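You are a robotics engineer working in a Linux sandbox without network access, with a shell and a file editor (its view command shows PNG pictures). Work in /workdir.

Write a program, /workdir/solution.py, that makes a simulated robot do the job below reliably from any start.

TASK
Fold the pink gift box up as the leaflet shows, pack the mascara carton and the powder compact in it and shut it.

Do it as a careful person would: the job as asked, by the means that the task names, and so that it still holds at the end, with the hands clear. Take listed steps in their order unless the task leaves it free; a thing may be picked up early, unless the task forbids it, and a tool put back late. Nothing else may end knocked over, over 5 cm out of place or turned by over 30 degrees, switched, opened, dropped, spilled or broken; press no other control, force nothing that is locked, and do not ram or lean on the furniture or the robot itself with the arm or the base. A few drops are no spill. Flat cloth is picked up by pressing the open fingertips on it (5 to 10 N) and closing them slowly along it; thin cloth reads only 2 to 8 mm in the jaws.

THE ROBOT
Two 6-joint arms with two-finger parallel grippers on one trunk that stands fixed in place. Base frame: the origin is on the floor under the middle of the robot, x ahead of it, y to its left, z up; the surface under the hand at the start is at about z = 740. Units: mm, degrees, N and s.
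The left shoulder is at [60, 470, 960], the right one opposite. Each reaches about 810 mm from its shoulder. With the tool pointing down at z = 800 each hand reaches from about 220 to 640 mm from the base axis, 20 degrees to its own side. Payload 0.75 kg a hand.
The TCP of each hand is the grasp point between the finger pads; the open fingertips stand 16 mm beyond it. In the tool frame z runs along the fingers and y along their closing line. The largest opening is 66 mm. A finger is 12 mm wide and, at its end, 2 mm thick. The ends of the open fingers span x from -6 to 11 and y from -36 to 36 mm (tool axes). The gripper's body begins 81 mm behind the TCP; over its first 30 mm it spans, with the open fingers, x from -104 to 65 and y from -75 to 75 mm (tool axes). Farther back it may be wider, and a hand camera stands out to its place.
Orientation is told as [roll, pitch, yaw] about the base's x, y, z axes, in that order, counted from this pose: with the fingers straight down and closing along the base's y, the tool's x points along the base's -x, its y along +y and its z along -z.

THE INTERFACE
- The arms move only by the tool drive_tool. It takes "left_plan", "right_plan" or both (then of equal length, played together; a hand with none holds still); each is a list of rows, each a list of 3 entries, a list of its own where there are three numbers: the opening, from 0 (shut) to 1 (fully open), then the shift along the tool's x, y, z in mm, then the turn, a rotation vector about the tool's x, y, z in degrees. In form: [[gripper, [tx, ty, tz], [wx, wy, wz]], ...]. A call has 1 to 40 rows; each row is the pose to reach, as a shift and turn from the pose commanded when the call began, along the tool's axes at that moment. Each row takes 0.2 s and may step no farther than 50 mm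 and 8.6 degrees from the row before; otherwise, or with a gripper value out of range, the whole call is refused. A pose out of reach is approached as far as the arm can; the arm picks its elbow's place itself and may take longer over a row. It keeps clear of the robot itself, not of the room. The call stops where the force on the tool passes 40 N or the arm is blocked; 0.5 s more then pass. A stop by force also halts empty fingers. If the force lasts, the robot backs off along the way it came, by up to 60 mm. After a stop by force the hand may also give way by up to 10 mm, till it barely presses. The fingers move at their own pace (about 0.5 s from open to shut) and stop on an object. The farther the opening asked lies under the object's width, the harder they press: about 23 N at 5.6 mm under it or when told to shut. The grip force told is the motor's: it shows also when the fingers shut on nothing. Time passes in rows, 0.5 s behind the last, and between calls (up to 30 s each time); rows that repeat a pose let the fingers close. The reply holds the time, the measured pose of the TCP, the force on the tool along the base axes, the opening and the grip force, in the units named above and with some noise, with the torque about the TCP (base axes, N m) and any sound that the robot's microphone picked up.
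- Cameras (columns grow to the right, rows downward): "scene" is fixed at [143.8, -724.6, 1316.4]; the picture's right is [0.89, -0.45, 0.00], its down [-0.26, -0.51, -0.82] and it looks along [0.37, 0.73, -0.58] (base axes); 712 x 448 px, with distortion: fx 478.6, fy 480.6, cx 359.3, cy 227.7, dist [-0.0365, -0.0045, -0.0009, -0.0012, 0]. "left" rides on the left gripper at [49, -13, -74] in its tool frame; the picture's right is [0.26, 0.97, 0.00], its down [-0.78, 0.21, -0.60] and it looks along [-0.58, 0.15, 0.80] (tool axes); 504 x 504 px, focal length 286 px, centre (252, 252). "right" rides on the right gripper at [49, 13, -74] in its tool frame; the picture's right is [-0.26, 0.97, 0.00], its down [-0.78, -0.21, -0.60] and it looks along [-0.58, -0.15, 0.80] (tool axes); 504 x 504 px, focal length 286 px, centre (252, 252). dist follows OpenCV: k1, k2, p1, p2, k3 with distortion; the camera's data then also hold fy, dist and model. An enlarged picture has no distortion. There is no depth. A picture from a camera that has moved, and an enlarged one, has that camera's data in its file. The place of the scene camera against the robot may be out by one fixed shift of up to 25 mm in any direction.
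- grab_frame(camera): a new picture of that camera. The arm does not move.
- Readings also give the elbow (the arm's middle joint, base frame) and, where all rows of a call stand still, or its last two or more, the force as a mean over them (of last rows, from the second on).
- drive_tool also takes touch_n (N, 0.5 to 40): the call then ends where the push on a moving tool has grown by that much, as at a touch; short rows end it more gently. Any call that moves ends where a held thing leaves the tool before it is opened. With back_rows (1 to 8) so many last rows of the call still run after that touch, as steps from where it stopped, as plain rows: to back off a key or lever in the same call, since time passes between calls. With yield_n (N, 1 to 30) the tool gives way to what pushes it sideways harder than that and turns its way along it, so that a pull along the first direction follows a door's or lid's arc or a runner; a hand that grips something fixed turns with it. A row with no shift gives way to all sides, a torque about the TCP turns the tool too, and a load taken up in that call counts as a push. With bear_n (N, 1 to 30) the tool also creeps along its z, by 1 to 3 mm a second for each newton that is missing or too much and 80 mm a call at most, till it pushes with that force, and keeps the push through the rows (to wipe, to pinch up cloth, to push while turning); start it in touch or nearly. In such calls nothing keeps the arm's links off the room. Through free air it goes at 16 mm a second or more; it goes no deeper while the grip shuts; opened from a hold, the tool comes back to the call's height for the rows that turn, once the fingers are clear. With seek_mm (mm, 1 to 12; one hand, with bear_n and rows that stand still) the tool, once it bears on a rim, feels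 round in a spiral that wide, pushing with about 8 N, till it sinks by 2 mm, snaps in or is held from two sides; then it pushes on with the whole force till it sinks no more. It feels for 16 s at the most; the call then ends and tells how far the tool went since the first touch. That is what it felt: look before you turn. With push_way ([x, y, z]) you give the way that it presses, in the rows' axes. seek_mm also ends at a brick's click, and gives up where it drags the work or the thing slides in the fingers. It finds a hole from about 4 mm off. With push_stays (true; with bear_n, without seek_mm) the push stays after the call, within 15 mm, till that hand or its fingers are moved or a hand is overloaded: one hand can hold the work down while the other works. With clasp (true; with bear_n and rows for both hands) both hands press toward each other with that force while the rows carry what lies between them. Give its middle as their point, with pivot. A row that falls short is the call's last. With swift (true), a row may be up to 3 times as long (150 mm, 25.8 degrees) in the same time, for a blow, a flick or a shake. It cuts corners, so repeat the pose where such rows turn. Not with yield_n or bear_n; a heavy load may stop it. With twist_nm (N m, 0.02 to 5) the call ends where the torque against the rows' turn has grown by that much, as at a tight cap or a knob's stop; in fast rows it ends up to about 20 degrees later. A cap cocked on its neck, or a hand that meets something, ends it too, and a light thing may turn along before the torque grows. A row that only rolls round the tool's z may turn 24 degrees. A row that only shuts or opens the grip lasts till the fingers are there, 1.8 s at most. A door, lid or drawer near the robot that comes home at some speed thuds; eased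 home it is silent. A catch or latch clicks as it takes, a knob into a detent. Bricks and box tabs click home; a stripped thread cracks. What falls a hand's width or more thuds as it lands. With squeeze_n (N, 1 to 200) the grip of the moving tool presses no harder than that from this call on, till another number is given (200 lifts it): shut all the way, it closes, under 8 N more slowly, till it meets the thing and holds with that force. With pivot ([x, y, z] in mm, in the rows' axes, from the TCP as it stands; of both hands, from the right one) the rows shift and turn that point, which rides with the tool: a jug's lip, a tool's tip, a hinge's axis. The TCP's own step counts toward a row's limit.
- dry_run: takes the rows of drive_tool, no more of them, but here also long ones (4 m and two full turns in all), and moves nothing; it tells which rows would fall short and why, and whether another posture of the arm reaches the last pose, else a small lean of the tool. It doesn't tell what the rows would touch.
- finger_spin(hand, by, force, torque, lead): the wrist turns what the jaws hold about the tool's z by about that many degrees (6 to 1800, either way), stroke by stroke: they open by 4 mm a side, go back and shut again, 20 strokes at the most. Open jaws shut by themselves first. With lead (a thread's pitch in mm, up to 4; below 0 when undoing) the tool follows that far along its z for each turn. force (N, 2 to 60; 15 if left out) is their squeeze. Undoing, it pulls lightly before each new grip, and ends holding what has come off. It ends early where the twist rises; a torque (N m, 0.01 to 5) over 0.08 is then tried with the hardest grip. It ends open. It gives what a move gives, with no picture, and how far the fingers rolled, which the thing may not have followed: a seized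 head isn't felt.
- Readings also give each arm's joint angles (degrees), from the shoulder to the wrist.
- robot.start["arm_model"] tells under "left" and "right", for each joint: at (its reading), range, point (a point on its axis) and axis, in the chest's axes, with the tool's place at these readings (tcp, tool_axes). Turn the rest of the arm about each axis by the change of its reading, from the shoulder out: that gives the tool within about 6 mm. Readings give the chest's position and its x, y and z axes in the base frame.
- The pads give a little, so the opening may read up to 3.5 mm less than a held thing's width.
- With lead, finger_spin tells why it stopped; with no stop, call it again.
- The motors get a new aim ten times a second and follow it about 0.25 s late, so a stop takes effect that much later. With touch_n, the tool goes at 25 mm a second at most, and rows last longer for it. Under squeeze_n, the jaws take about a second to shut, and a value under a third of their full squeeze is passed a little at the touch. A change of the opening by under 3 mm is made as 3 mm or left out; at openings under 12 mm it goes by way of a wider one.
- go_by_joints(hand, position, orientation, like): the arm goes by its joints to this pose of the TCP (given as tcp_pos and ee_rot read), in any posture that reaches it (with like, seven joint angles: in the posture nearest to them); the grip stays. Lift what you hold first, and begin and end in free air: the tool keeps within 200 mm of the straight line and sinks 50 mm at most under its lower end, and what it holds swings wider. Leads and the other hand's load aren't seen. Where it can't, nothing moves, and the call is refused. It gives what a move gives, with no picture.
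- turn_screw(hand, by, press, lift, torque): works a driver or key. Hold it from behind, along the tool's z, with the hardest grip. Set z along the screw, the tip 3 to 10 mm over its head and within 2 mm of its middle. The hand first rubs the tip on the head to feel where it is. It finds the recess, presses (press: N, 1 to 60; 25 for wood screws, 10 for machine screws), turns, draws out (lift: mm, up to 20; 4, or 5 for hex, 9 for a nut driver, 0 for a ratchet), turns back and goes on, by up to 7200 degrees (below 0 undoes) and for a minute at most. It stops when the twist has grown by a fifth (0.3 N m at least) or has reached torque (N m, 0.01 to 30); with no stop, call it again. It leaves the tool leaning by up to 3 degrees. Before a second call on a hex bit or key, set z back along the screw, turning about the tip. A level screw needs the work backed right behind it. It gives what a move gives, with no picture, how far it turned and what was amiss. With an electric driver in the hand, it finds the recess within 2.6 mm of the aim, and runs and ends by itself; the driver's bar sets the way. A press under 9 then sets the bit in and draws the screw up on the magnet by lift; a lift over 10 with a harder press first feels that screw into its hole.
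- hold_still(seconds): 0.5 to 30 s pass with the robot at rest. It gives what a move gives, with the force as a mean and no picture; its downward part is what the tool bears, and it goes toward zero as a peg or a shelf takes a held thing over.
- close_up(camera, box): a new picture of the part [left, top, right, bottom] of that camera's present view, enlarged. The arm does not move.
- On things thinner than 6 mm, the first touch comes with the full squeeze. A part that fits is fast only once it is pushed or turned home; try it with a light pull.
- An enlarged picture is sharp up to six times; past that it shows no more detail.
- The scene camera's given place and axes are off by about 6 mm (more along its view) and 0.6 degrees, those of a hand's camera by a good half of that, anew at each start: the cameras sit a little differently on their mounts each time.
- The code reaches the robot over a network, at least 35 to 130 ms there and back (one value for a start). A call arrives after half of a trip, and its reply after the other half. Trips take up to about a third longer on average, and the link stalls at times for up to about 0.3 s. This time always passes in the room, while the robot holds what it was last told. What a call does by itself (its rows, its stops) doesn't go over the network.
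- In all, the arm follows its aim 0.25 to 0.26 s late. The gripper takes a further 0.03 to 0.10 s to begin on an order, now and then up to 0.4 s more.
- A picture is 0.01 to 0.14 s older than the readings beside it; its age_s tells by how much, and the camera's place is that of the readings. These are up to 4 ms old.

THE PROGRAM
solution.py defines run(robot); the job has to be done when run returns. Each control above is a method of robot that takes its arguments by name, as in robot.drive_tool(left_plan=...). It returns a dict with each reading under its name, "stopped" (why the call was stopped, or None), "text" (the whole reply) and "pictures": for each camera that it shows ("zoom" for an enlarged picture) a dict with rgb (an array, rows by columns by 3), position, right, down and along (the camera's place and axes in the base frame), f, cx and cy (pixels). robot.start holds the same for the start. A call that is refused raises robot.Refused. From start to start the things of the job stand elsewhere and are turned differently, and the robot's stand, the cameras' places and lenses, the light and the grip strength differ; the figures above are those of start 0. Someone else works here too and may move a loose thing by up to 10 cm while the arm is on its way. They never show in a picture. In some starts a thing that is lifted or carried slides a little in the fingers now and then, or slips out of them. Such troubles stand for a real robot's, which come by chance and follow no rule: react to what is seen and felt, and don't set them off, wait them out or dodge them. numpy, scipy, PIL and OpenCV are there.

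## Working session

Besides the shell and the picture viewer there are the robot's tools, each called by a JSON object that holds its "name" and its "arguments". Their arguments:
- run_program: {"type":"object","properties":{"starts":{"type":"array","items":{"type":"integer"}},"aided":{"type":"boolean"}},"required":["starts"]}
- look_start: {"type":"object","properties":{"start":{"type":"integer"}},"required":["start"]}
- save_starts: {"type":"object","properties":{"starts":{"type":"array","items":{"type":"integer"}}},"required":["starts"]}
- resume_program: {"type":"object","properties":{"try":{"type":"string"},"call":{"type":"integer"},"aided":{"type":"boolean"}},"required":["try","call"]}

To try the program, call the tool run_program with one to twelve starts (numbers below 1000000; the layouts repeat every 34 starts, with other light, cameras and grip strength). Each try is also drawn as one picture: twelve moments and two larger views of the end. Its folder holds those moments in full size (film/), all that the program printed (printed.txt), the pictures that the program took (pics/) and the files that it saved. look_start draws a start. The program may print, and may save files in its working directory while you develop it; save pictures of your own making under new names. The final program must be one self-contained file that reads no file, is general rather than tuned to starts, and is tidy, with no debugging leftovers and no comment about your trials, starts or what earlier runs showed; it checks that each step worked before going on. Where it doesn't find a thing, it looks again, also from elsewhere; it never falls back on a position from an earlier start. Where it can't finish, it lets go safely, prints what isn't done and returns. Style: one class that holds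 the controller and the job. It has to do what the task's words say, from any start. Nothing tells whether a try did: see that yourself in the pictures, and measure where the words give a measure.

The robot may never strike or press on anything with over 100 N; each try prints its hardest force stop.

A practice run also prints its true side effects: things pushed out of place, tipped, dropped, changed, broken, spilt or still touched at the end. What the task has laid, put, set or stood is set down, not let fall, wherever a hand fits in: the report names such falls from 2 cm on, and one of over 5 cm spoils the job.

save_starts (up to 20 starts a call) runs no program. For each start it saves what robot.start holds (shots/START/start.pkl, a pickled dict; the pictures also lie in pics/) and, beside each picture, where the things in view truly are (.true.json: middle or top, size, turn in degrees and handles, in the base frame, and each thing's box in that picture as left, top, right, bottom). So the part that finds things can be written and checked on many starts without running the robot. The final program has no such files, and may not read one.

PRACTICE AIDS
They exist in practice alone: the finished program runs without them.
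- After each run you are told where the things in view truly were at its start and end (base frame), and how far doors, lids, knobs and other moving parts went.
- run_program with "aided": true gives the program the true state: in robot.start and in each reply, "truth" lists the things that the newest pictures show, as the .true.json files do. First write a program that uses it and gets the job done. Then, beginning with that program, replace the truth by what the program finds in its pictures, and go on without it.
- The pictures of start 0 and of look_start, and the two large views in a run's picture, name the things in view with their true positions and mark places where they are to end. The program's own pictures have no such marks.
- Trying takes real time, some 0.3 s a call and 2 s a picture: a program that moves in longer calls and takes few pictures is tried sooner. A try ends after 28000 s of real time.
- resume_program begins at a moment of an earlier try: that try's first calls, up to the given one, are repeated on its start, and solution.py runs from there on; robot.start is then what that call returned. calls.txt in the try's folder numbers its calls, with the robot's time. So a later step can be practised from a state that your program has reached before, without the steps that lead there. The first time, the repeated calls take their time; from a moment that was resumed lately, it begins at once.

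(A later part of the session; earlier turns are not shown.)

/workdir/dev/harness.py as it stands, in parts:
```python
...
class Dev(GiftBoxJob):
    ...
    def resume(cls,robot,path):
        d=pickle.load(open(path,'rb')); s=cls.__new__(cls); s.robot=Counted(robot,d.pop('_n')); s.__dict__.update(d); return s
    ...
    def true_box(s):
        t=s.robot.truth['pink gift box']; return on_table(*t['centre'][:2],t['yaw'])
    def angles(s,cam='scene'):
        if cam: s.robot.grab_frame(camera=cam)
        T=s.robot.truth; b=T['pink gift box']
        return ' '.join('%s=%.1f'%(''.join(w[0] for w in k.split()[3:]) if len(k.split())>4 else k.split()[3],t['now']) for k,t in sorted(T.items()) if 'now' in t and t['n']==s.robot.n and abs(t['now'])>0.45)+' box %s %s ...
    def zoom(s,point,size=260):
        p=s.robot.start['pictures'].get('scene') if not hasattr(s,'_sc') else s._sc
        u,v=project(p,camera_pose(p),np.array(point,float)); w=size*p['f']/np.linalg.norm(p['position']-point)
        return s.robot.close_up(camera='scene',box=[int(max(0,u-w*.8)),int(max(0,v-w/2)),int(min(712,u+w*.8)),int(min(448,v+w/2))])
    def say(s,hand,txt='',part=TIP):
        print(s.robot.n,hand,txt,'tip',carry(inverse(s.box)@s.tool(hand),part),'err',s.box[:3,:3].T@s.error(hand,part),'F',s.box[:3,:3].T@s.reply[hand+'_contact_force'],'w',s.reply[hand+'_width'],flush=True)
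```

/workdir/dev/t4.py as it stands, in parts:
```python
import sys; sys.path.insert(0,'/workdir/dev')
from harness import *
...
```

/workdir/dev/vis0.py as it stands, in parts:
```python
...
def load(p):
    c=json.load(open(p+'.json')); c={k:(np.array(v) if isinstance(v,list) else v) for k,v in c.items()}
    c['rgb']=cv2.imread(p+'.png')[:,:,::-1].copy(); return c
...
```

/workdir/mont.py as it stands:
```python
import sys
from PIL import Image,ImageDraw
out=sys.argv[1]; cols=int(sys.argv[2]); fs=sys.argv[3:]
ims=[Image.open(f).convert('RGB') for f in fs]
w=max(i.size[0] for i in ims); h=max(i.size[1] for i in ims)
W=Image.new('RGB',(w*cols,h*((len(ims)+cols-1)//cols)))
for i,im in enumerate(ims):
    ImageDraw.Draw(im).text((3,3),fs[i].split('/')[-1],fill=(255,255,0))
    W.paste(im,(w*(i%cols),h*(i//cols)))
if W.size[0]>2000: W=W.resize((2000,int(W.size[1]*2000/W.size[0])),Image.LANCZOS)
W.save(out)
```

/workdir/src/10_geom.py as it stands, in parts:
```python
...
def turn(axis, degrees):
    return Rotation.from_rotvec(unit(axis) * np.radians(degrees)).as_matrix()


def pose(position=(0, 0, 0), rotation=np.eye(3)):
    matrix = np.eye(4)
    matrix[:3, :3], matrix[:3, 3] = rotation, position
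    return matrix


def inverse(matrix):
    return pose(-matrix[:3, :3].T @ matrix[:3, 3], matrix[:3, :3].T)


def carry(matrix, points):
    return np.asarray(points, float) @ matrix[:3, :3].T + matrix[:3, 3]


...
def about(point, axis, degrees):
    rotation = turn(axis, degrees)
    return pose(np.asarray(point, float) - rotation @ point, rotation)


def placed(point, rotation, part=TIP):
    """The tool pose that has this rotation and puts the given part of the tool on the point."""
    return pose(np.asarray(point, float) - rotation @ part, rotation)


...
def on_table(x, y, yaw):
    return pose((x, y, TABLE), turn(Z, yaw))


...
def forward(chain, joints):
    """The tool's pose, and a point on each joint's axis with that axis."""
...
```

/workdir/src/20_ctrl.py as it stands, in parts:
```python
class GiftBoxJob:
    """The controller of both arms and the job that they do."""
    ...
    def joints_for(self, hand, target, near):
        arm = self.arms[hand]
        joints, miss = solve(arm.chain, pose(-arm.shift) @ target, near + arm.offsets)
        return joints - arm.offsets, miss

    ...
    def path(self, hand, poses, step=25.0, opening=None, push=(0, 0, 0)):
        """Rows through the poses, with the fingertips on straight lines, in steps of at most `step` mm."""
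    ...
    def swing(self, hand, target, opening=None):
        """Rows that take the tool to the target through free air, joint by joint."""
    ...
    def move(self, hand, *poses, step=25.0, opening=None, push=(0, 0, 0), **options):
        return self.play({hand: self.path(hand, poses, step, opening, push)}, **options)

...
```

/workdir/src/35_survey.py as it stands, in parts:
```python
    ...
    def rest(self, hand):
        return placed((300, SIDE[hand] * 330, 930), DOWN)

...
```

View /workdir/pics/m.png

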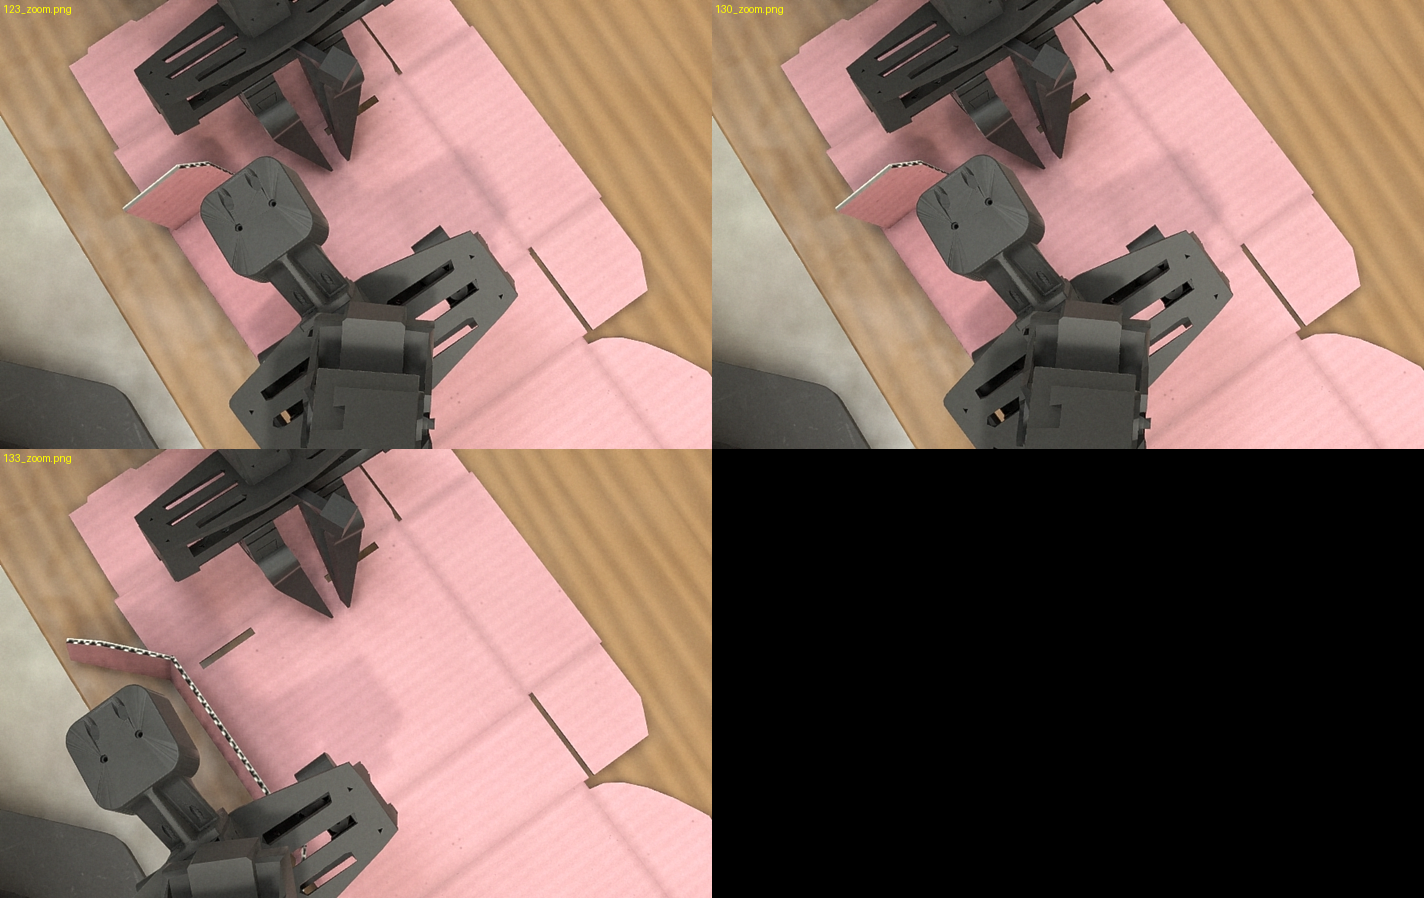

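```bash
cd /workdir; cat > dev/clear.py <<'E'
"""Offline clearance model of the hands."""
import numpy as np
from scipy.spatial import cKDTree
def slab(lo,hi,d=6):
    g=[np.linspace(a,b,max(2,int((b-a)/d)+1)) for a,b in zip(lo,hi)]
    P=np.stack(np.meshgrid(*g,indexing='ij'),-1).reshape(-1,3)
    return P[((P==lo)|(P==hi)).any(1)]
def finger(w,sg):
    P=[]
    for z in np.arange(16,-66,-3.):
        t=16-z; x0,x1=-1.8-0.3*t,8.5+0.23*t
        o=np.interp(z,[-65,-60,-34,-14,16],[27,27,21,13,1.5]); i=0.07*t
        for x in np.linspace(x0,x1,5):
            for y in np.linspace(i,max(o,i+1),3): P.append((x,sg*(w/2+y),z))
    return np.array(P)
def body(hand):
    sg=-1 if hand=='left' else 1
    P=[slab((-30,-75,-100),(30,75,-68)),slab((-104,-24,-135),(-55,24,-85)),slab((-60,-15,-135),(-30,15,-100)),slab((30,sg*13-20,-100),(65,sg*13+20,-62)),slab((-35,-35,-215),(35,35,-100),10)]
    return np.vstack(P)
BODY={h:body(h) for h in('left','right')}
def cloud(hand,T,w,fingers=True):
    P=np.vstack([BODY[hand],finger(w,1),finger(w,-1)]) if fingers else BODY[hand]
    return P@T[:3,:3].T+T[:3,3]
def gap(A,B):
    d,i=cKDTree(B).query(A); k=d.argmin(); return d[k],A[k]
E
python3 mont.py pics/m.png 3 runs/013_start31/pics/*zoom.png; python3 - <<'E'
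from PIL import Image
im=Image.open('/workdir/pics/m.png'); print(im.size); im.resize((im.width*2//3,im.height*2//3)).save('/workdir/pics/m.png')
E
```

```text
(2000, 840)
```

View /workdir/pics/m.png

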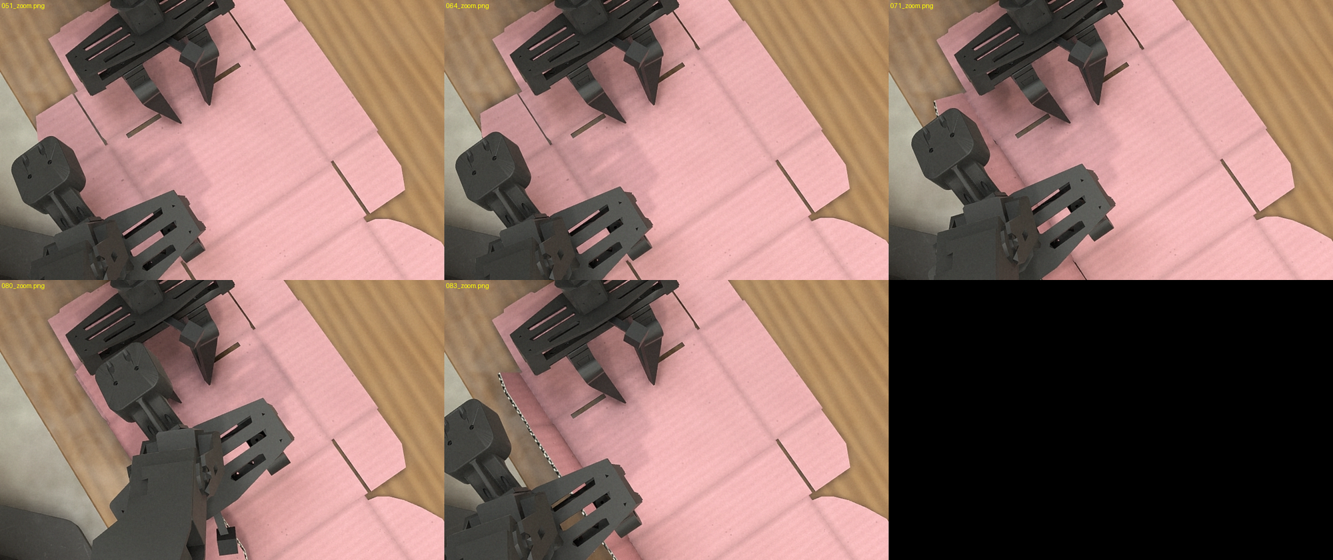

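View /workdir/pics/ov18.png

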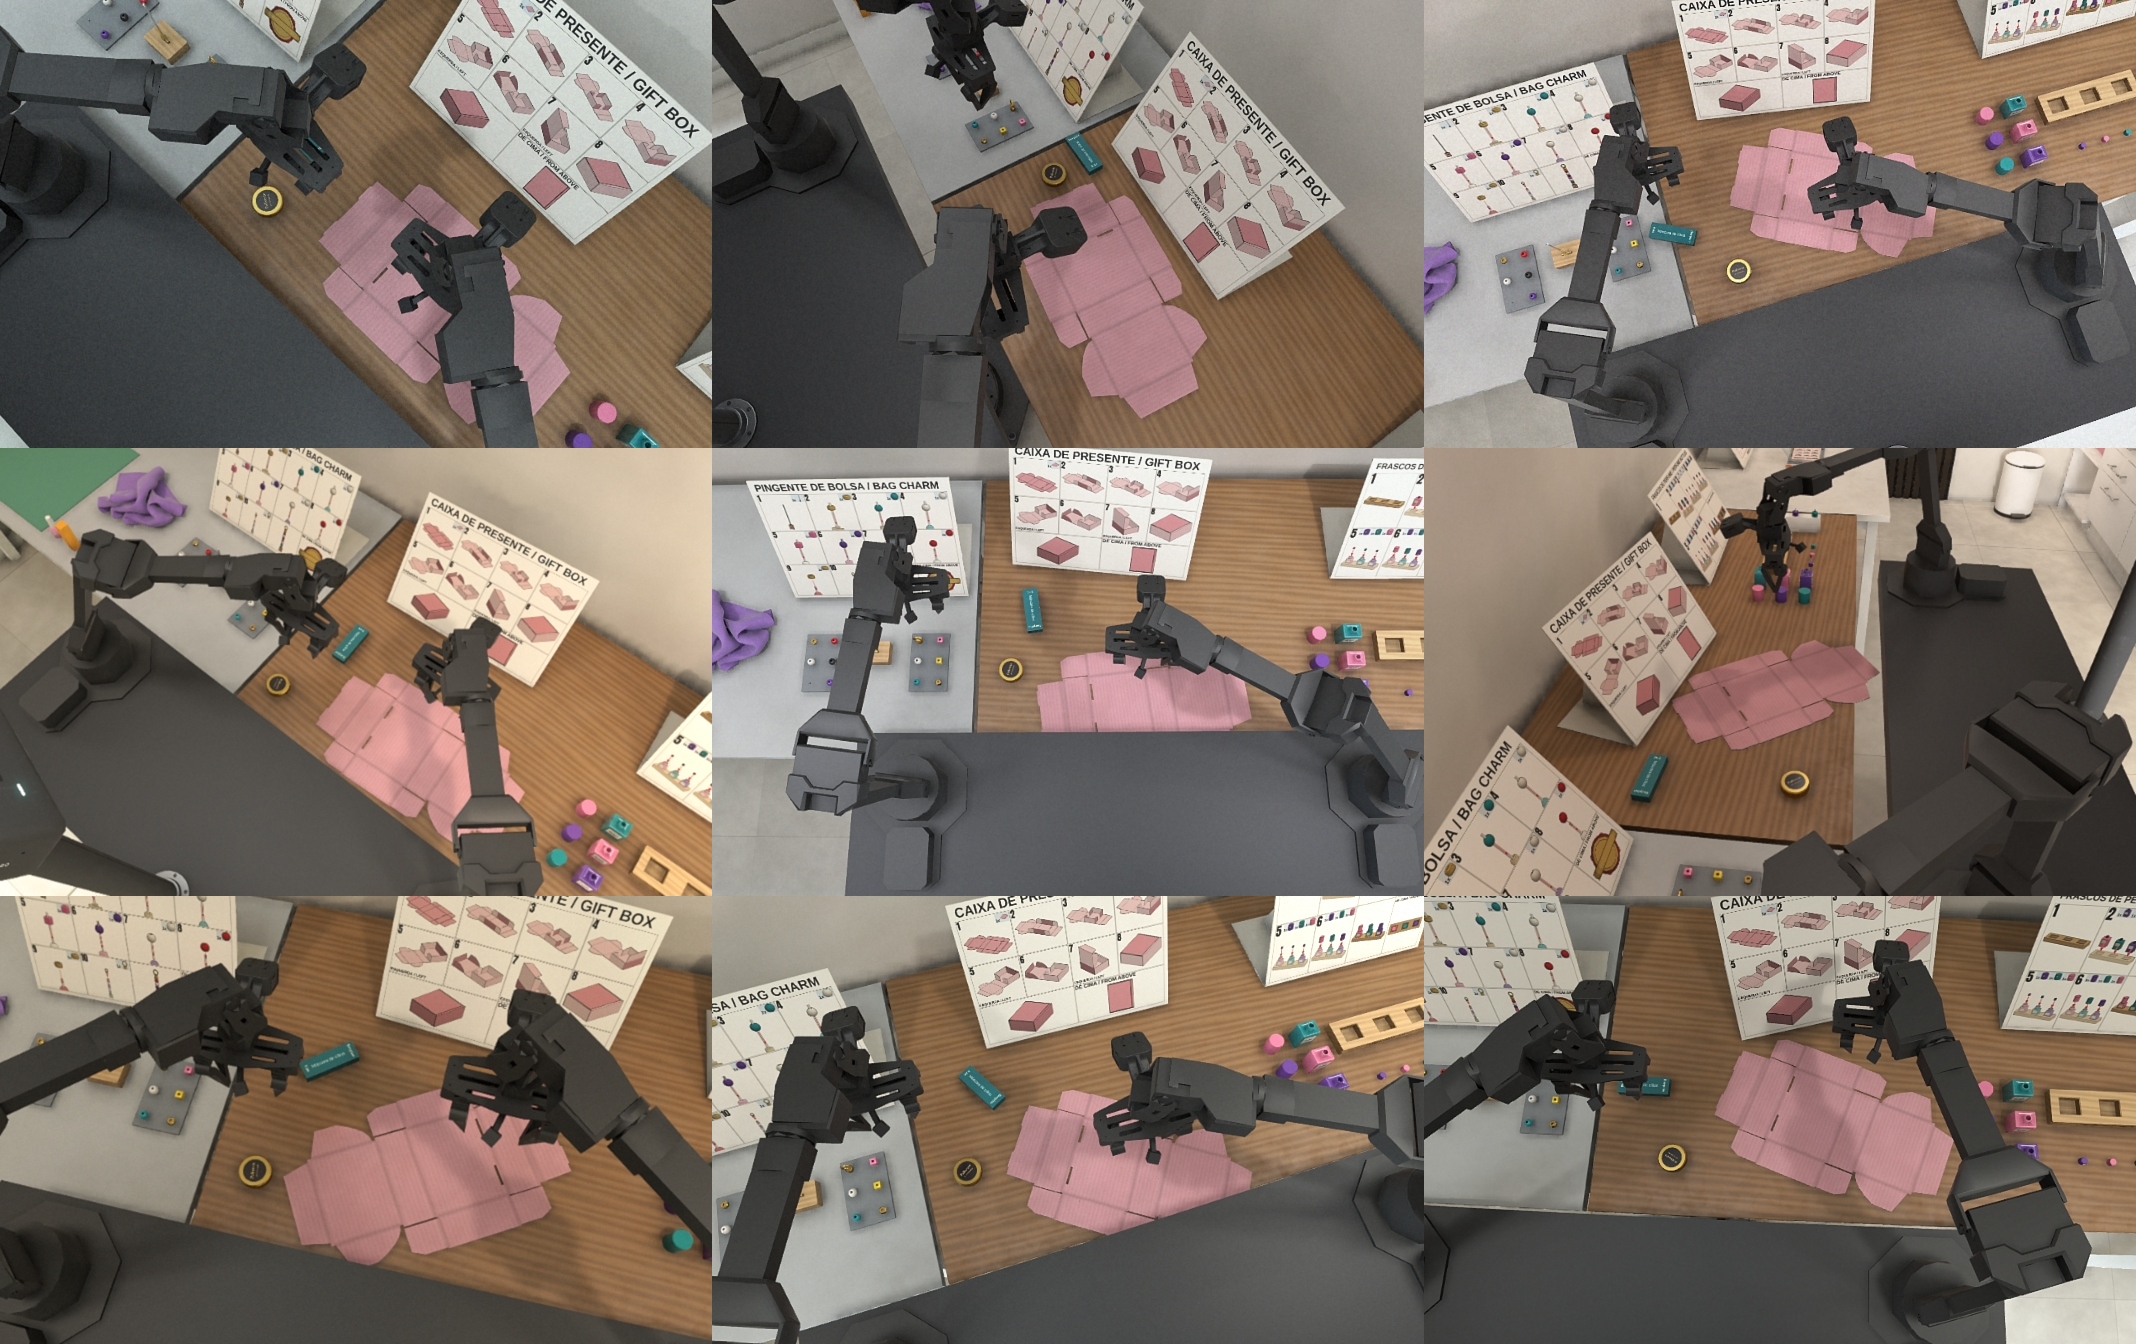

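```bash
cd /workdir; cat ov.py; cat rect.py
```

```text
import json,pickle,numpy as np
from PIL import Image
for s in range(34):
    T={}
    for c in ('scene','right','left'):
        for t in json.load(open(f'shots/{s}/pics/000_{c}.true.json'))['things']: T[t['name']]=t
    d=pickle.load(open(f'shots/{s}/start.pkl','rb'))
    def f(n):
        t=T.get(n)
        return (t['centre'],t['size'],t['yaw']) if t else None
    print(s,f('pink gift box'),f('mascara carton'),f('powder compact'),d['left_tcp_pos'],d['right_tcp_pos'],d['chest position'], d['pictures']['scene']['position'])
    if s<3: print(list(T))
for k in range(0,34,9):
    ims=[Image.open(f'shots/{s}/pics/000_scene.png') for s in range(k,min(k+9,34))]
    W=Image.new('RGB',(712*3,448*3))
    for i,im in enumerate(ims): W.paste(im,(712*(i%3),448*(i//3)))
    W.save(f'pics/ov{k}.png')
import json,numpy as np,cv2
def load(p):
    c=json.load(open(p+'.json')); c={k:(np.array(v) if isinstance(v,list) else v) for k,v in c.items()}
    c['rgb']=cv2.imread(p+'.png')[:,:,::-1].copy(); return c
def proj(c,P):
    d=P-c['position']; z=d@c['along']
    return np.stack([c['f']*(d@c['right'])/z+c['cx'],c['f']*(d@c['down'])/z+c['cy']],-1)
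a=np.radians(-168); R=np.array([[np.cos(a),-np.sin(a),0],[np.sin(a),np.cos(a),0],[0,0,1]]); c0=np.array([367,7,743.])
S=4
v,u=np.meshgrid(np.arange(-200,310,1/S),np.arange(-150,150,1/S))
P=np.stack([u,v,0*u],-1)@R.T+c0
out=np.zeros(u.shape+(3,),np.uint8)
for n in ('007','008','009'):
    c=load(f'runs/003_start11/pics/{n}_zoom'); uv=proj(c,P).astype(np.float32)-0.5
    im=cv2.remap(c['rgb'],uv[...,0],uv[...,1],cv2.INTER_CUBIC); m=(uv[...,0]>2)&(uv[...,0]<709)&(uv[...,1]>2)&(uv[...,1]<446)
    out[m]=im[m]
out=np.clip(out*1.6,0,255).astype(np.uint8)
cv2.imwrite('pics/rect.png',out[:,:,::-1])
```

```bash
cd /workdir; cat > src/06_panels.py <<'E'

# Its panels: the panel each hangs on, a point on the crease, the way from there to the free edge, and the outline.
SIDE_SHAPE = [(81.5, -63.3), (136.4, -63.3), (136.4, 63.3), (81.5, 63.3)]
EAR_SHAPE = [(84.6, 63.3), (134.5, 63.3), (134.5, 103), (124.6, 122.9), (84.6, 122.9)]
WING_SHAPE = [(76.8, 127.5), (85, 129.1), (95, 135.2), (105, 146.2), (123.3, 178), (123.3, 218.6), (76.8, 236.5)]
PANELS = {
    "floor": (None, (0, 0), (0, 1), [(-81.5, -66.6), (81.5, -66.6), (81.5, 66.6), (-81.5, 66.6)]),
    "front wall": ("floor", (0, -66.6), (0, -1), [(-82.9, -121.6), (82.9, -121.6), (82.9, -66.6), (-82.9, -66.6)]),
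    "wall top": ("front wall", (0, -121.6), (0, -1), [(-78.6, -128.4), (78.6, -128.4), (78.9, -121.6), (-78.9, -121.6)]),
    "inner wall": ("wall top", (0, -128.4), (0, -1), [(-75.7, -181.4), (75.7, -181.4), (78.6, -128.4), (-78.6, -128.4)]),
    "back wall": ("floor", (0, 66.6), (0, 1), [(-81.4, 66.6), (81.4, 66.6), (81.4, 121.5), (-81.4, 121.5)]),
    "lid": ("back wall", (0, 121.5), (0, 1), [(-76.8, 121.5), (76.8, 121.5), (76.8, 244.5), (-76.8, 244.5)]),
    "flap": ("lid", (0, 244.5), (0, 1), [(-71.8, 244.5), (71.8, 244.5), (60, 290), (-60, 290)]),
}
for name, sign in (("near", 1), ("far", -1)):
    PANELS[f"{name} side"] = ("floor", (sign * 81.5, 0), (sign, 0), np.multiply(SIDE_SHAPE, (sign, 1)))
    PANELS[f"{name} front ear"] = (f"{name} side", (0, -63.3), (0, -1), np.multiply(EAR_SHAPE, (sign, -1)))
    PANELS[f"{name} back ear"] = (f"{name} side", (0, 63.3), (0, 1), np.multiply(EAR_SHAPE, (sign, 1)))
    PANELS[f"{name} wing"] = ("lid", (sign * 76.8, 0), (sign, 0), np.multiply(WING_SHAPE, (sign, 1)))
E
cat >> src/10_geom.py <<'E'


def folded(name, angles):
    """Takes points of a panel from the flat blank to their places in the box frame."""
    parent, crease, outward, _ = PANELS[name]
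    if parent is None:
        return np.eye(4)
    return folded(parent, angles) @ about((*crease, BOARD / 2), np.cross((*outward, 0), Z), angles[name])


def finger_points(opening):
    """Points along the long edges of both fingers, in the tool's axes."""
    back = np.arange(0, 80, 2.0)
    thickness = np.interp(back, (0, 30, 50, 76), (1.5, 13, 21, 27))
    return np.concatenate([np.column_stack([x, side * (opening / 2 + y), TIP[2] - back]) for side in (1, -1)
                           for x in (-1.8 - 0.3 * back, 8.5 + 0.23 * back) for y in (0.07 * back, thickness)])
E
cat > src/40_fold.py <<'E'

    # ---------------------------------------------------------------- poses at the box

    def put(self, point, stance, finger=0.0):
        """The tool pose with the fingertips on a point of the box frame.

        The stance is the heading of the hand's camera side, the lean toward that side, and the lean to the left
        of it. `finger` picks a place to the left of the middle between the fingertips."""
        local = self.box[:3, :3] @ turn(Z, stance[0]) @ turn(Y, stance[1]) @ turn(X, -stance[2])
        rotation = np.column_stack([local[:, 0], np.cross(local[:, 0], local[:, 2]), -local[:, 2]])
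        return placed(carry(self.box, point) - finger * local[:, 1], rotation)

    def against(self, name, angles, spot, stance, opening, finger=0.0, gap=0.0):
        """The tool pose that touches a panel's outer face near a spot, when the panels have these angles."""
        fold = folded(name, {**self.angles, **angles})
        target = self.put(carry(fold, (*spot, 0)), stance, finger)
        points = carry(inverse(self.box @ fold) @ target, finger_points(opening))
        shape = np.array(PANELS[name][3])
        over = ((points[:, :2] > shape.min(0)) & (points[:, :2] < shape.max(0))).all(1)
        if finger:
            over &= np.linalg.norm(points - (*spot, 0), axis=1) < opening
        return pose(-(points[over, 2].max() + gap) * (self.box @ fold)[:3, 2]) @ target

    def way(self, *direction):
        return self.box[:3, :3] @ direction

    def go(self, hand, target, opening, clearance=75.0):
        """Rises clear of the box, goes over the target and comes down to it."""
        arm = self.arms[hand]

        def over(place):
            lowest = carry(place, finger_points(max(opening, arm.opening)))[:, 2].min()
            return pose(max(0.0, TABLE + clearance - lowest) * Z) @ place
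        self.move(hand, over(arm.aim), step=15)
        self.play({hand: self.swing(hand, over(target), opening)})
        self.move(hand, target, step=15)

    def hold(self, hand, spot, stance, opening=20.0, force=18.0):
        """Presses a spot of the blank down on the table."""
        target = self.put((*spot, BOARD + 5 * abs(np.sin(np.radians(stance[1])))), stance)
        self.go(hand, pose(8 * Z) @ target, opening)
        self.play({hand: self.path(hand, [target], 3) + [(target, opening, -share * force * Z) for share in (0.5, 1)]})

    def leave(self, hand):
        self.move(hand, pose(10 * Z) @ self.arms[hand].aim, step=4)

    def lift(self, hand, name, spot, stance, finger, angle, force=9.0, hinge=None):
        """Raises a flat panel by the friction of a finger that pushes against its free edge."""
        hinge = hinge or name
        outward = np.array([*PANELS[hinge][2], 0])
        start = np.array([*spot, 5 * abs(np.sin(np.radians(stance[1])))])
        self.go(hand, self.put(start + 7 * outward + 10 * Z, stance, finger), OPEN)
        rows = self.path(hand, [self.put(start + 7 * outward, stance, finger)], 3)
        rows += [(self.put(start + away * outward, stance, finger), OPEN, -2 * Z) for away in (7, 5, 3, 1, 0)]
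        rows += [(rows[-1][0], OPEN, -2 * Z - share * force * self.way(*outward)) for share in (0.3, 0.6, 1, 1)]
        length = np.linalg.norm((start[:2] - PANELS[hinge][1]) * outward[:2])
        for raised in np.linspace(0, angle, int(np.radians(angle) * length / 2.5)):
            fold = folded(hinge, {**self.angles, hinge: raised})
            rows.append((self.put(carry(fold, (*spot, 0)) + start[2] * Z, stance, finger), OPEN,
                         -force * self.way(*(fold[:3, :3] @ outward))))
        self.play({hand: rows})

    def raise_side(self, hand, name, lean):
        sign = PANELS[name][2][0]
        stance, finger = (-90, -lean, sign * 8), sign * OPEN / 2
        self.lift(hand, name, (sign * 136.4, 50), stance, finger, 38)
        self.report(hand, 'lifted')
        self.move(hand, self.put((sign * 146, 50, 30), stance, finger), self.put((sign * 146, 50, 8), stance, finger), step=6)
        self.report(hand, 'let go')
        arc = [self.against(name, {name: angle}, (sign * (126 + 9 * max(0, 1 - angle / 60)), 50), stance, OPEN, finger)
               for angle in np.linspace(12, 138, 19)]
        self.move(hand, *arc, step=5)
        self.report(hand, 'over')
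        self.reply = self.robot.hold_still(seconds=12)
        self.move(hand, *arc[:6:-1], step=8)
        self.report(hand, 'done')

    def fold_ear(self, hand, name, stance, angle):
        sign, end = np.sign(PANELS[name][3][0])
        arc = [self.against(name, {name: turned}, (sign * 108, end * 108), stance, 0.0)
               for turned in np.linspace(-15, angle, 18)]
        self.go(hand, arc[0], 0.0)
        self.move(hand, *arc, step=8)
        self.report(hand, 'over')
        self.reply = self.robot.hold_still(seconds=5)
        self.move(hand, *arc[:6:-1], step=10)
        self.report(hand, 'done')
E
python3 - <<'E'
s=open('/workdir/dev/harness.py').read()
s=s.replace("def angles(s,cam='scene')","def truth(s,cam='scene')")
s+='''    def sync(s):
        """box pose and angles from the truth"""
        T=s.robot.truth
        if not hasattr(s,'angles'): s.angles={k:0.0 for k in PANELS}
        b=s.true_box(); n=1 if b[0,0]<0 else -1
        s.box=s.off@b@np.diag([n,1,1,1.])
        for k,t in T.items():
            if 'now' in t:
                k=k[14:].replace('lid ','').replace('right','near' if n>0 else 'far').replace('left','far' if n>0 else 'near'); s.angles[k]=t['now']
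    def report(s,hand,txt):
        s.say(hand,txt); print('     ',s.truth(),flush=True); s.sync()
'''
open('/workdir/dev/harness.py','w').write(s)
E
cat > dev/plan.py <<'E'
"""Offline: plays the job's rows on an ideal robot and reports reach and clearances."""
import sys; sys.path.insert(0,'/workdir/dev')
from harness import *
import clear
class Ideal(Dev):
    def __init__(s,start=31,box=(410,0,180)):
        st=pickle.load(open(f'/workdir/shots/{start}/start.pkl','rb'))
        class R:
            start=st; n=0
            def __getattr__(r,a): return lambda **k: st
        GiftBoxJob.__init__(s,R())
        s.box=on_table(*box); s.angles={k:0.0 for k in PANELS}; s.worst={}
        for h in HANDS:
            a=s.arms[h]; a.joints=s.joints_for(h,s.rest(h),a.chain.at)[0]; a.aim=s.rest(h)
    def note(s,k,v,info=''):
        if v<s.worst.get(k,(1e9,))[0]: s.worst[k]=(v,info)
    def play(s,paths,**o):
        for k in range(max(len(p) for p in paths.values())):
            for h,p in paths.items():
                t,w,f=p[min(k,len(p)-1)]; a=s.arms[h]
                q,miss=s.joints_for(h,t,a.joints); s.note('jstep',-np.abs(q-a.joints).max(),h[0]); a.joints,a.aim,a.opening=q,t,w
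                _,P,_=forward(a.chain,q)
                s.note('reach',598-np.linalg.norm(P[4]-P[1])-miss,h[0]); r=np.minimum(q-a.chain.range[:,0],a.chain.range[:,1]-q); s.note('range',r.min(),h[0]+str(r.argmin()+1)); s.note('j5',abs(q[4]),h[0])
            if k%2: continue
            C={h:clear.cloud(h,s.arms[h].aim,s.arms[h].opening) for h in HANDS}
            d,p=clear.gap(C['left'],C['right']); s.note('hands',d,np.round(carry(inverse(s.box),p)))
            for h in paths:
                Bd=clear.cloud(h,s.arms[h].aim,0,False); s.note('body z',Bd[:,2].min()-TABLE,h[0])
                c=C[h]; s.note('platform',np.linalg.norm(np.c_[np.maximum(c[:,0]-170,0),np.maximum(c[:,2]-833,0)],axis=1).min(),h[0])
                s.note('leaflet x',-(c[:,0]-0.36*(c[:,2]-TABLE)).max(),h[0])
        return True
    def report(s,hand,txt):
        print(txt,' '.join(f'{k}={v[0]:.0f}{v[1]}' for k,v in s.worst.items())); s.worst={}
    def mark(s,n): s.report(None,'== '+n)
E
cat > dev/p1.py <<'E'
from plan import *
j=Ideal(box=(410,0,180))
j.hold('left',(0,-50),(90,-32,0)); j.report(0,'hold')
j.raise_side('right','near side',10)
j.box=on_table(390,0,180); j.hold('left',(0,-50),(90,-32,0));j.report(0,'hold')
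j.raise_side('right','far side',32)
j.angles.update({'near side':80,'far side':80})
for n in('far','near'): j.fold_ear('right',n+' back ear',(-90,-22,0),140)
j.go('right',j.put((0,120,90),(-90,-22,0)),0)
j.go('left',j.put((0,-120,90),(90,-22,0)),0)
j.hold('right',(0,30),(-90,-18,0));j.report(0,'hold')
for n in('far','near'): j.fold_ear('left',n+' front ear',(90,-25,0),140)
E
cd dev; python3 p1.py
```

```text
hold jstep=-5l reach=133l range=27l2 j5=33l hands=322[  7. -39. 164.] body z=34l platform=158l leaflet x=-464l
lifted jstep=-8r reach=155r range=20r6 j5=32r hands=77[ 75. -72.  91.] body z=71r platform=40r leaflet x=-337r
let go jstep=-1r reach=158r range=20r6 j5=33r hands=80[ 75. -72.  91.] body z=84r platform=39r leaflet x=-331r
over jstep=-1r reach=112r range=20r6 j5=33r hands=48[  7. -39. 104.] body z=75r platform=42r leaflet x=-412r
done jstep=-1r reach=112r range=26r6 j5=39r hands=48[  7. -39. 104.] body z=103r platform=88r leaflet x=-412r
hold jstep=-2l reach=133l range=29l2 j5=30l hands=50[  7. -39. 138.] body z=34l platform=145l leaflet x=-458l
lifted jstep=-6r reach=37r range=10r2 j5=41r hands=64[  7. -46. 115.] body z=32r platform=85r leaflet x=-568r
let go jstep=-2r reach=36r range=10r2 j5=59r hands=107[-33. -39. 104.] body z=43r platform=256r leaflet x=-567r
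over jstep=-2r reach=39r range=11r2 j5=47r hands=85[-33. -39. 104.] body z=32r platform=176r leaflet x=-566r
done jstep=-2r reach=69r range=20r2 j5=47r hands=85[-33. -39. 104.] body z=63r platform=176r leaflet x=-513r
over jstep=-4r reach=67r range=21r2 j5=43r hands=52[-33. -39. 104.] body z=76r platform=187r leaflet x=-547r
done jstep=-2r reach=77r range=23r2 j5=43r hands=52[-33. -39. 104.] body z=85r platform=187r leaflet x=-491r
over jstep=-4r reach=111r range=31r2 j5=22r hands=52[  7. -39. 104.] body z=76r platform=31r leaflet x=-486r
done jstep=-2r reach=149r range=35r2 j5=29r hands=52[  7. -39. 104.] body z=85r platform=84r leaflet x=-387r
hold jstep=-5r reach=98r range=25r2 j5=31r hands=92[-33. -92. 185.] body z=49l platform=86r leaflet x=-438l
over jstep=-7l reach=74l range=21l2 j5=41l hands=23[-42. -15. 131.] body z=69l platform=158l leaflet x=-549l
done jstep=-2l reach=83l range=24l2 j5=41l hands=20[-46. -10. 130.] body z=78l platform=187l leaflet x=-492l
over jstep=-5l reach=118l range=31l2 j5=20l hands=23[ 16. -15. 131.] body z=69l platform=31l leaflet x=-486l
done jstep=-2l reach=157l range=35l2 j5=27l hands=20[ 20. -10. 130.] body z=78l platform=85l leaflet x=-388l
```

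```bash
cd /workdir; cat > solution.py <<'E'
import sys; sys.path.insert(0,'/workdir/dev')
from harness import *
def run(robot):
    j=Dev.resume(robot,'/workdir/runs/007_start31/mark_cal.pkl')
    for h in HANDS: j.arms[h].strain=np.zeros(6)
    j.off=pose((384.2-386,-3.2+6,0)); j.truth(); j.sync()
    def drag(d):
        a=j.arms['left']; j.move('left',pose(d*X)@a.aim,push=-10*Z+8*np.sign(d)*X,step=4); j.report('left','drag')
        j.move('left',pose(6*Z)@a.aim,step=3)
        t=j.put((0,-50,5.6),(90,-32,0))
        j.move('left',pose(6*Z)@t,step=4); j.play({'left':j.path('left',[t],3)+[(t,20,-9*Z),(t,20,-18*Z)]}); j.report('left','hold')
    j.hold('left',(0,-50),(90,-32,0)); j.report('left','hold')
    drag(28)
    j.raise_side('right','near side',10); j.mark('near')
    drag(-22)
    j.raise_side('right','far side',27); j.mark('far')
    for n in('far','near'): j.fold_ear('right',n+' back ear',(-90,-22,0),140)
    j.mark('back'); j.zoom(j.box[:3,3])
    j.go('right',j.put((0,120,90),(-90,-22,0)),0)
    j.leave('left'); j.go('left',j.put((0,-120,90),(90,-22,0)),0)
    j.report('left','free')
    j.hold('right',(0,30),(-90,-18,0),opening=0);j.report('right','hold')
    for n in('far','near'): j.fold_ear('left',n+' front ear',(90,-25,0),140)
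    j.go('left',j.put((0,-170,90),(90,-22,0)),0)
    j.zoom(j.box[:3,3]); j.mark('ears')
E
```

```text
(no output)
```

{"name": "resume_program", "arguments": {"try": "007_start31", "call": 25, "aided": true}}

```text
start 31: the program ran to its end; ended at 240 s after 92 calls; force stops 2, the hardest at 61 N; side effects: none; picture: runs/015_start31/film.png
truly, at the start (base frame, mm): pink gift box middle [386.0, -6.0, 741.0], turned -179.0 degrees; mascara carton middle [551.0, 197.0, 749.0], turned 11.0 degrees; pink gift box inside top [386.0, -8.0, 743.0], turned -179.0 degrees; powder compact middle [409.0, 224.0, 749.0], turned 161.0 degrees; pink gift box inner wall middle [383.0, 149.0, 741.0], turned to -0.0 degrees (shut 90.0, open 0.0); pink gift box wall top middle [383.0, 119.0, 741.0], turned to -0.0 degrees (shut 90.0, open 0.0); pink gift box front wall middle [384.0, 88.0, 741.0], turned to -0.0 degrees (shut 90.0, open 0.0); pink gift box back wall middle [388.0, -100.0, 741.0], turned to -0.0 degrees (shut 90.0, open 0.0); pink gift box right side middle [277.0, -8.0, 741.0], turned to -0.0 degrees (shut 90.0, open 0.0); pink gift box right back ear middle [279.0, -101.0, 741.0], turned to 0.0 degrees (shut 90.0, open 0.0); pink gift box right front ear middle [275.0, 84.0, 741.0], turned to -0.0 degrees (shut 90.0, open 0.0); pink gift box left front ear middle [493.0, 89.0, 741.0], turned to -0.0 degrees (shut 90.0, open 0.0); pink gift box lid middle [390.0, -189.0, 741.0], turned to -0.0 degrees (shut 90.0, open 0.0); pink gift box left side middle [495.0, -4.0, 741.0], turned to -0.0 degrees (shut 90.0, open 0.0); pink gift box left back ear middle [497.0, -96.0, 741.0], turned to 0.0 degrees (shut 90.0, open 0.0); pink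 gift box right lid wing middle [292.0, -194.0, 741.0], turned to 0.0 degrees (shut 90.0, open 0.0)
truly, at the end (base frame, mm): pink gift box middle [403.0, -12.0, 742.0], turned -172.0 degrees; mascara carton middle [551.0, 197.0, 749.0], turned 11.0 degrees; pink gift box inside top [404.0, -13.0, 743.0], turned -172.0 degrees; powder compact middle [409.0, 224.0, 749.0], turned 161.0 degrees; pink gift box back wall middle [417.0, -105.0, 742.0], turned to -0.0 degrees (shut 90.0, open 0.0); pink gift box right side middle [295.0, -27.0, 742.0], turned to 0.0 degrees (shut 90.0, open 0.0); pink gift box right back ear middle [309.0, -119.0, 742.0], turned to 0.0 degrees (shut 90.0, open 0.0); pink gift box front wall middle [390.0, 82.0, 742.0], turned to 0.0 degrees (shut 90.0, open 0.0); pink gift box left side middle [511.0, 4.0, 742.0], turned to 0.0 degrees (shut 90.0, open 0.0); pink gift box left back ear middle [525.0, -87.0, 742.0], turned to 0.0 degrees (shut 90.0, open 0.0); pink gift box lid middle [430.0, -193.0, 742.0], turned to 0.0 degrees (shut 90.0, open 0.0); pink gift box right front ear middle [282.0, 64.0, 742.0], turned to 0.0 degrees (shut 90.0, open 0.0); pink gift box right lid wing middle [334.0, -210.0, 742.0], turned to 0.0 degrees (shut 90.0, open 0.0); pink gift box wall top middle [385.0, 112.0, 742.0], turned to 0.0 degrees (shut 90.0, open 0.0); pink gift box inner wall middle [381.0, 142.0, 742.0], turned to -0.0 degrees (shut 90.0, open 0.0); pink gift box left front ear middle [498.0, 96.0, 742.0], turned to 0.1 degrees (shut 90.0, open 0.0)
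truly, parts that move: pink gift box inner wall turns from 90 (shut) to 0 (open) degrees: -0 at the start, -0 to -0 on the way, -0 at the end; pink gift box wall top turns from 90 (shut) to 0 (open) degrees: -0 at the start, -0 to -0 on the way, 0 at the end; pink gift box front wall turns from 90 (shut) to 0 (open) degrees: -0 at the start, -0 to -0 on the way, 0 at the end; pink gift box back wall turns from 90 (shut) to 0 (open) degrees: -0 at the start, -0 to -0 on the way, -0 at the end; pink gift box right side turns from 90 (shut) to 0 (open) degrees: -0 at the start, -0 to -0 on the way, 0 at the end; pink gift box right back ear turns from 90 (shut) to 0 (open) degrees: 0 at the start, 0 to 0 on the way, 0 at the end; pink gift box right front ear turns from 90 (shut) to 0 (open) degrees: -0 at the start, -0 to -0 on the way, 0 at the end; pink gift box left front ear turns from 90 (shut) to 0 (open) degrees: -0 at the start, -0 to 0.1 on the way, 0.1 at the end
 0.3 0.1] F [-9.   3.7  6. ] w 19.5
       box [389.0, -6.0, 741.0] -177.0 tilt 0
54 left hold tip [  0.9 -50.2   5. ] err [ 0.9 -0.2 -0.6] F [-3.   4.  16.2] w 19.5
       box [388.0, -6.0, 741.0] -177.0 tilt 0
59 right lifted tip [-79.6  50.1  26.8] err [ 13.4  -2.  -13.7] F [-13.5  -7.8  -4.1] w 65.9
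       box [386.0, -6.0, 741.0] -179.0 tilt 0
61 right let go tip [-114.9   52.3   11.7] err [-1.6  0.2 -0.4] F [11.3  6.8  3.5] w 65.9
       box [386.0, -6.0, 741.0] -179.0 tilt 0
63 right over tip [-19.3  51.9  38.8] err [-1.4 -0.2  1. ] F [-8.2 -7.  -3.4] w 65.9
       box [386.0, -6.0, 741.0] -179.0 tilt 0
66 right done tip [-74.1  53.4  42.1] err [0.7 1.4 0. ] F [9.7 6.9 2.2] w 65.9
       box [386.0, -6.0, 741.0] -179.0 tilt 0
== mark far call 67 t 135.1
STOP 70 stopped in row 10 (right hand): the force on the tool passed its limit at 42 N (the readings are from after the stop); the commanded pose is now the measured one
71 right over tip [-113.9   25.3  133.5] err [ -5.9  -5.8 100.9] F [11.8  9.7 -1.1] w 0.0
       box [388.0, -6.0, 742.0] -177.0 tilt 0
74 right done tip [-107.7  103.5  116.4] err [-5.4 -5.1 92. ] F [-5.2 -2.7  1.8] w 0.0
       box [388.0, -6.0, 742.0] -177.0 tilt 0
79 right over tip [102.6  25.2 123.6] err [-5.4 -5.8 91. ] F [3.5 6.  1. ] w 0.0
       box [388.0, -11.0, 742.0] -176.0 tilt 0
82 right done tip [104.   92.7 110.2] err [-5.5 -5.3 85.7] F [-0.9 -2.8  2.8] w 0.0
       box [388.0, -11.0, 742.0] -176.0 tilt 0
== mark back call 83 t 179.4
91 left free tip [ -10.8 -112.1  121.7] err [-10.8   7.9  31.7] F [-4.3  6.1 -3.2] w 0.0
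       box [388.0, -11.0, 742.0] -176.0 tilt 0
96 right hold tip [ 7.6 34.4 72.3] err [ 7.6  4.4 67.7] F [-1.5 -1.8  3.1] w 0.0
       box [388.0, -11.0, 742.0] -176.0 tilt 0
101 left over tip [-121.   -20.9   75.3] err [-13.   10.   42.9] F [ 8.3 -7.7  0.9] w 0.0
       box [392.0, 5.0, 742.0] -172.0 tilt 0
104 left done tip [-119.9  -68.4   62.6] err [-11.1  12.9  37.7] F [-1.2  0.9  2.1] w 0.0
       box [392.0, 5.0, 742.0] -172.0 tilt 0
STOP 108 stopped in row 12 (left hand): the force on the tool passed its limit at 61 N (the readings are from after the stop); the commanded pose is now the measured one
109 left over tip [ 91.4  -9.2 139. ] err [-16.6  21.7 106.5] F [ 1.7 -6.9  0.7] w 0.0
       box [403.0, -12.0, 742.0] -172.0 tilt 0
112 left done tip [100.3 -99.4 120.2] err [-16.3  23.3  95.2] F [-0.6  1.5  2.9] w 0.0
       box [403.0, -12.0, 742.0] -172.0 tilt 0
== mark ears call 117 t 240.3
```

```bash
cd /workdir; head -22 runs/015_start31/printed.txt
```

```text
30 left hold tip [ -0.7 -48.9   5. ] err [-0.7  1.1 -0.7] F [-8.1  6.4 17.5] w 19.5
       box [386.0, -6.0, 741.0] -179.0 tilt 0
32 left drag tip [-33.1 -52.3   5.3] err [-5.1 -2.8 -0.4] F [ 9.4 -4.6 11. ] w 19.5
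       box [412.0, -4.0, 742.0] 180.0 tilt 0
36 left hold tip [ -2.1 -51.1   4.9] err [-2.1 -1.1 -0.7] F [-8.5  7.3 18.6] w 19.5
       box [412.0, -4.0, 742.0] 180.0 tilt 0
41 right lifted tip [85.1 56.5 36.1] err [-7.9  5.7 -3.4] F [ 0.9  1.6 -3.5] w 65.9
       box [413.0, -4.0, 741.0] -179.0 tilt 0
43 right let go tip [113.7  51.9  10.8] err [ 0.3  1.1 -1.7] F [0.7 0.8 3.3] w 65.9
       box [413.0, -4.0, 741.0] -179.0 tilt 0
45 right over tip [17.2 49.8 36.9] err [-0.  -1.  -0.5] F [5.5 6.8 1.9] w 65.9
       box [413.0, -4.0, 741.0] -179.0 tilt 0
48 right done tip [73.9 50.6 43.8] err [-0.3 -0.2  1. ] F [-6.9 -7.4 -2.7] w 65.9
       box [413.0, -4.0, 741.0] -179.0 tilt 0
== mark near call 49 t 93.0
50 left drag tip [ 28.4 -50.1   5.7] err [6.2 0.3 0.1] F [-9.   3.7  6. ] w 19.5
       box [389.0, -6.0, 741.0] -177.0 tilt 0
54 left hold tip [  0.9 -50.2   5. ] err [ 0.9 -0.2 -0.6] F [-3.   4.  16.2] w 19.5
       box [388.0, -6.0, 741.0] -177.0 tilt 0
59 right lifted tip [-79.6  50.1  26.8] err [ 13.4  -2.  -13.7] F [-13.5  -7.8  -4.1] w 65.9
       box [386.0, -6.0, 741.0] -179.0 tilt 0
61 right let go tip [-114.9   52.3   11.7] err [-1.6  0.2 -0.4] F [11.3  6.8  3.5] w 65.9
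```

```bash
cd /workdir; cat > solution.py <<'E'
import sys; sys.path.insert(0,'/workdir/dev')
from harness import *
def run(robot):
    j=Dev.resume(robot,'/workdir/runs/007_start31/mark_cal.pkl')
    for h in HANDS: j.arms[h].strain=np.zeros(6)
    j.off=pose((384.2-386,-3.2+6,0)); j.truth(); j.sync()
    j.hold('left',(0,-50),(90,-32,0)); j.report('left','hold'); j.mark('h')
    self=j; hand='right'; name='far side'; sign=-1
    for lean,tilt,down,force in ((27,8,2,9),(27,8,6,9),(27,15,6,9)):
        print('TRY',lean,tilt,down,force)
        stance, finger = (-90, -lean, sign * tilt), sign * OPEN / 2
        part=inverse(j.put((0,0,0),stance,finger))@j.box[:,3]; part=part[:3]
        outward=np.array([-1,0,0]); start=np.array([-136.4,50,5 * abs(np.sin(np.radians(stance[1])))])
        self.go(hand, self.put(start + 7 * outward + 10 * Z, stance, finger), OPEN); j.say(hand,'above',part)
        self.move(hand, self.put(start + 7 * outward, stance, finger), step=3); j.say(hand,'down',part)
        for away in (7, 5, 3, 1, 0):
            j.play({hand:[(self.put(start + away * outward, stance, finger), OPEN, -down * Z)]}); j.say(hand,str(away),part)
        for share in (0.3, 0.6, 1):
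            j.play({hand:[(j.arms[hand].aim, OPEN, -down * Z- share * force * self.way(*outward))]}); j.say(hand,str(share),part)
        j.robot.grab_frame(camera='right')
        for raised in (0,2,4,7,10,15):
            fold = folded(name, {name: raised})
            j.play({hand:[(self.put(carry(fold, (*start[:2], 0)) + start[2] * Z, stance, finger), OPEN,-force * self.way(*(fold[:3, :3] @ outward)))]}); j.say(hand,'a%d'%raised,part)
        print(j.truth('right')); j.sync()
        self.move(hand, self.put(start + 15 * outward+20*Z, stance, finger), step=5)
        if j.angles[name]>5: break
E
```

```text
(no output)
```

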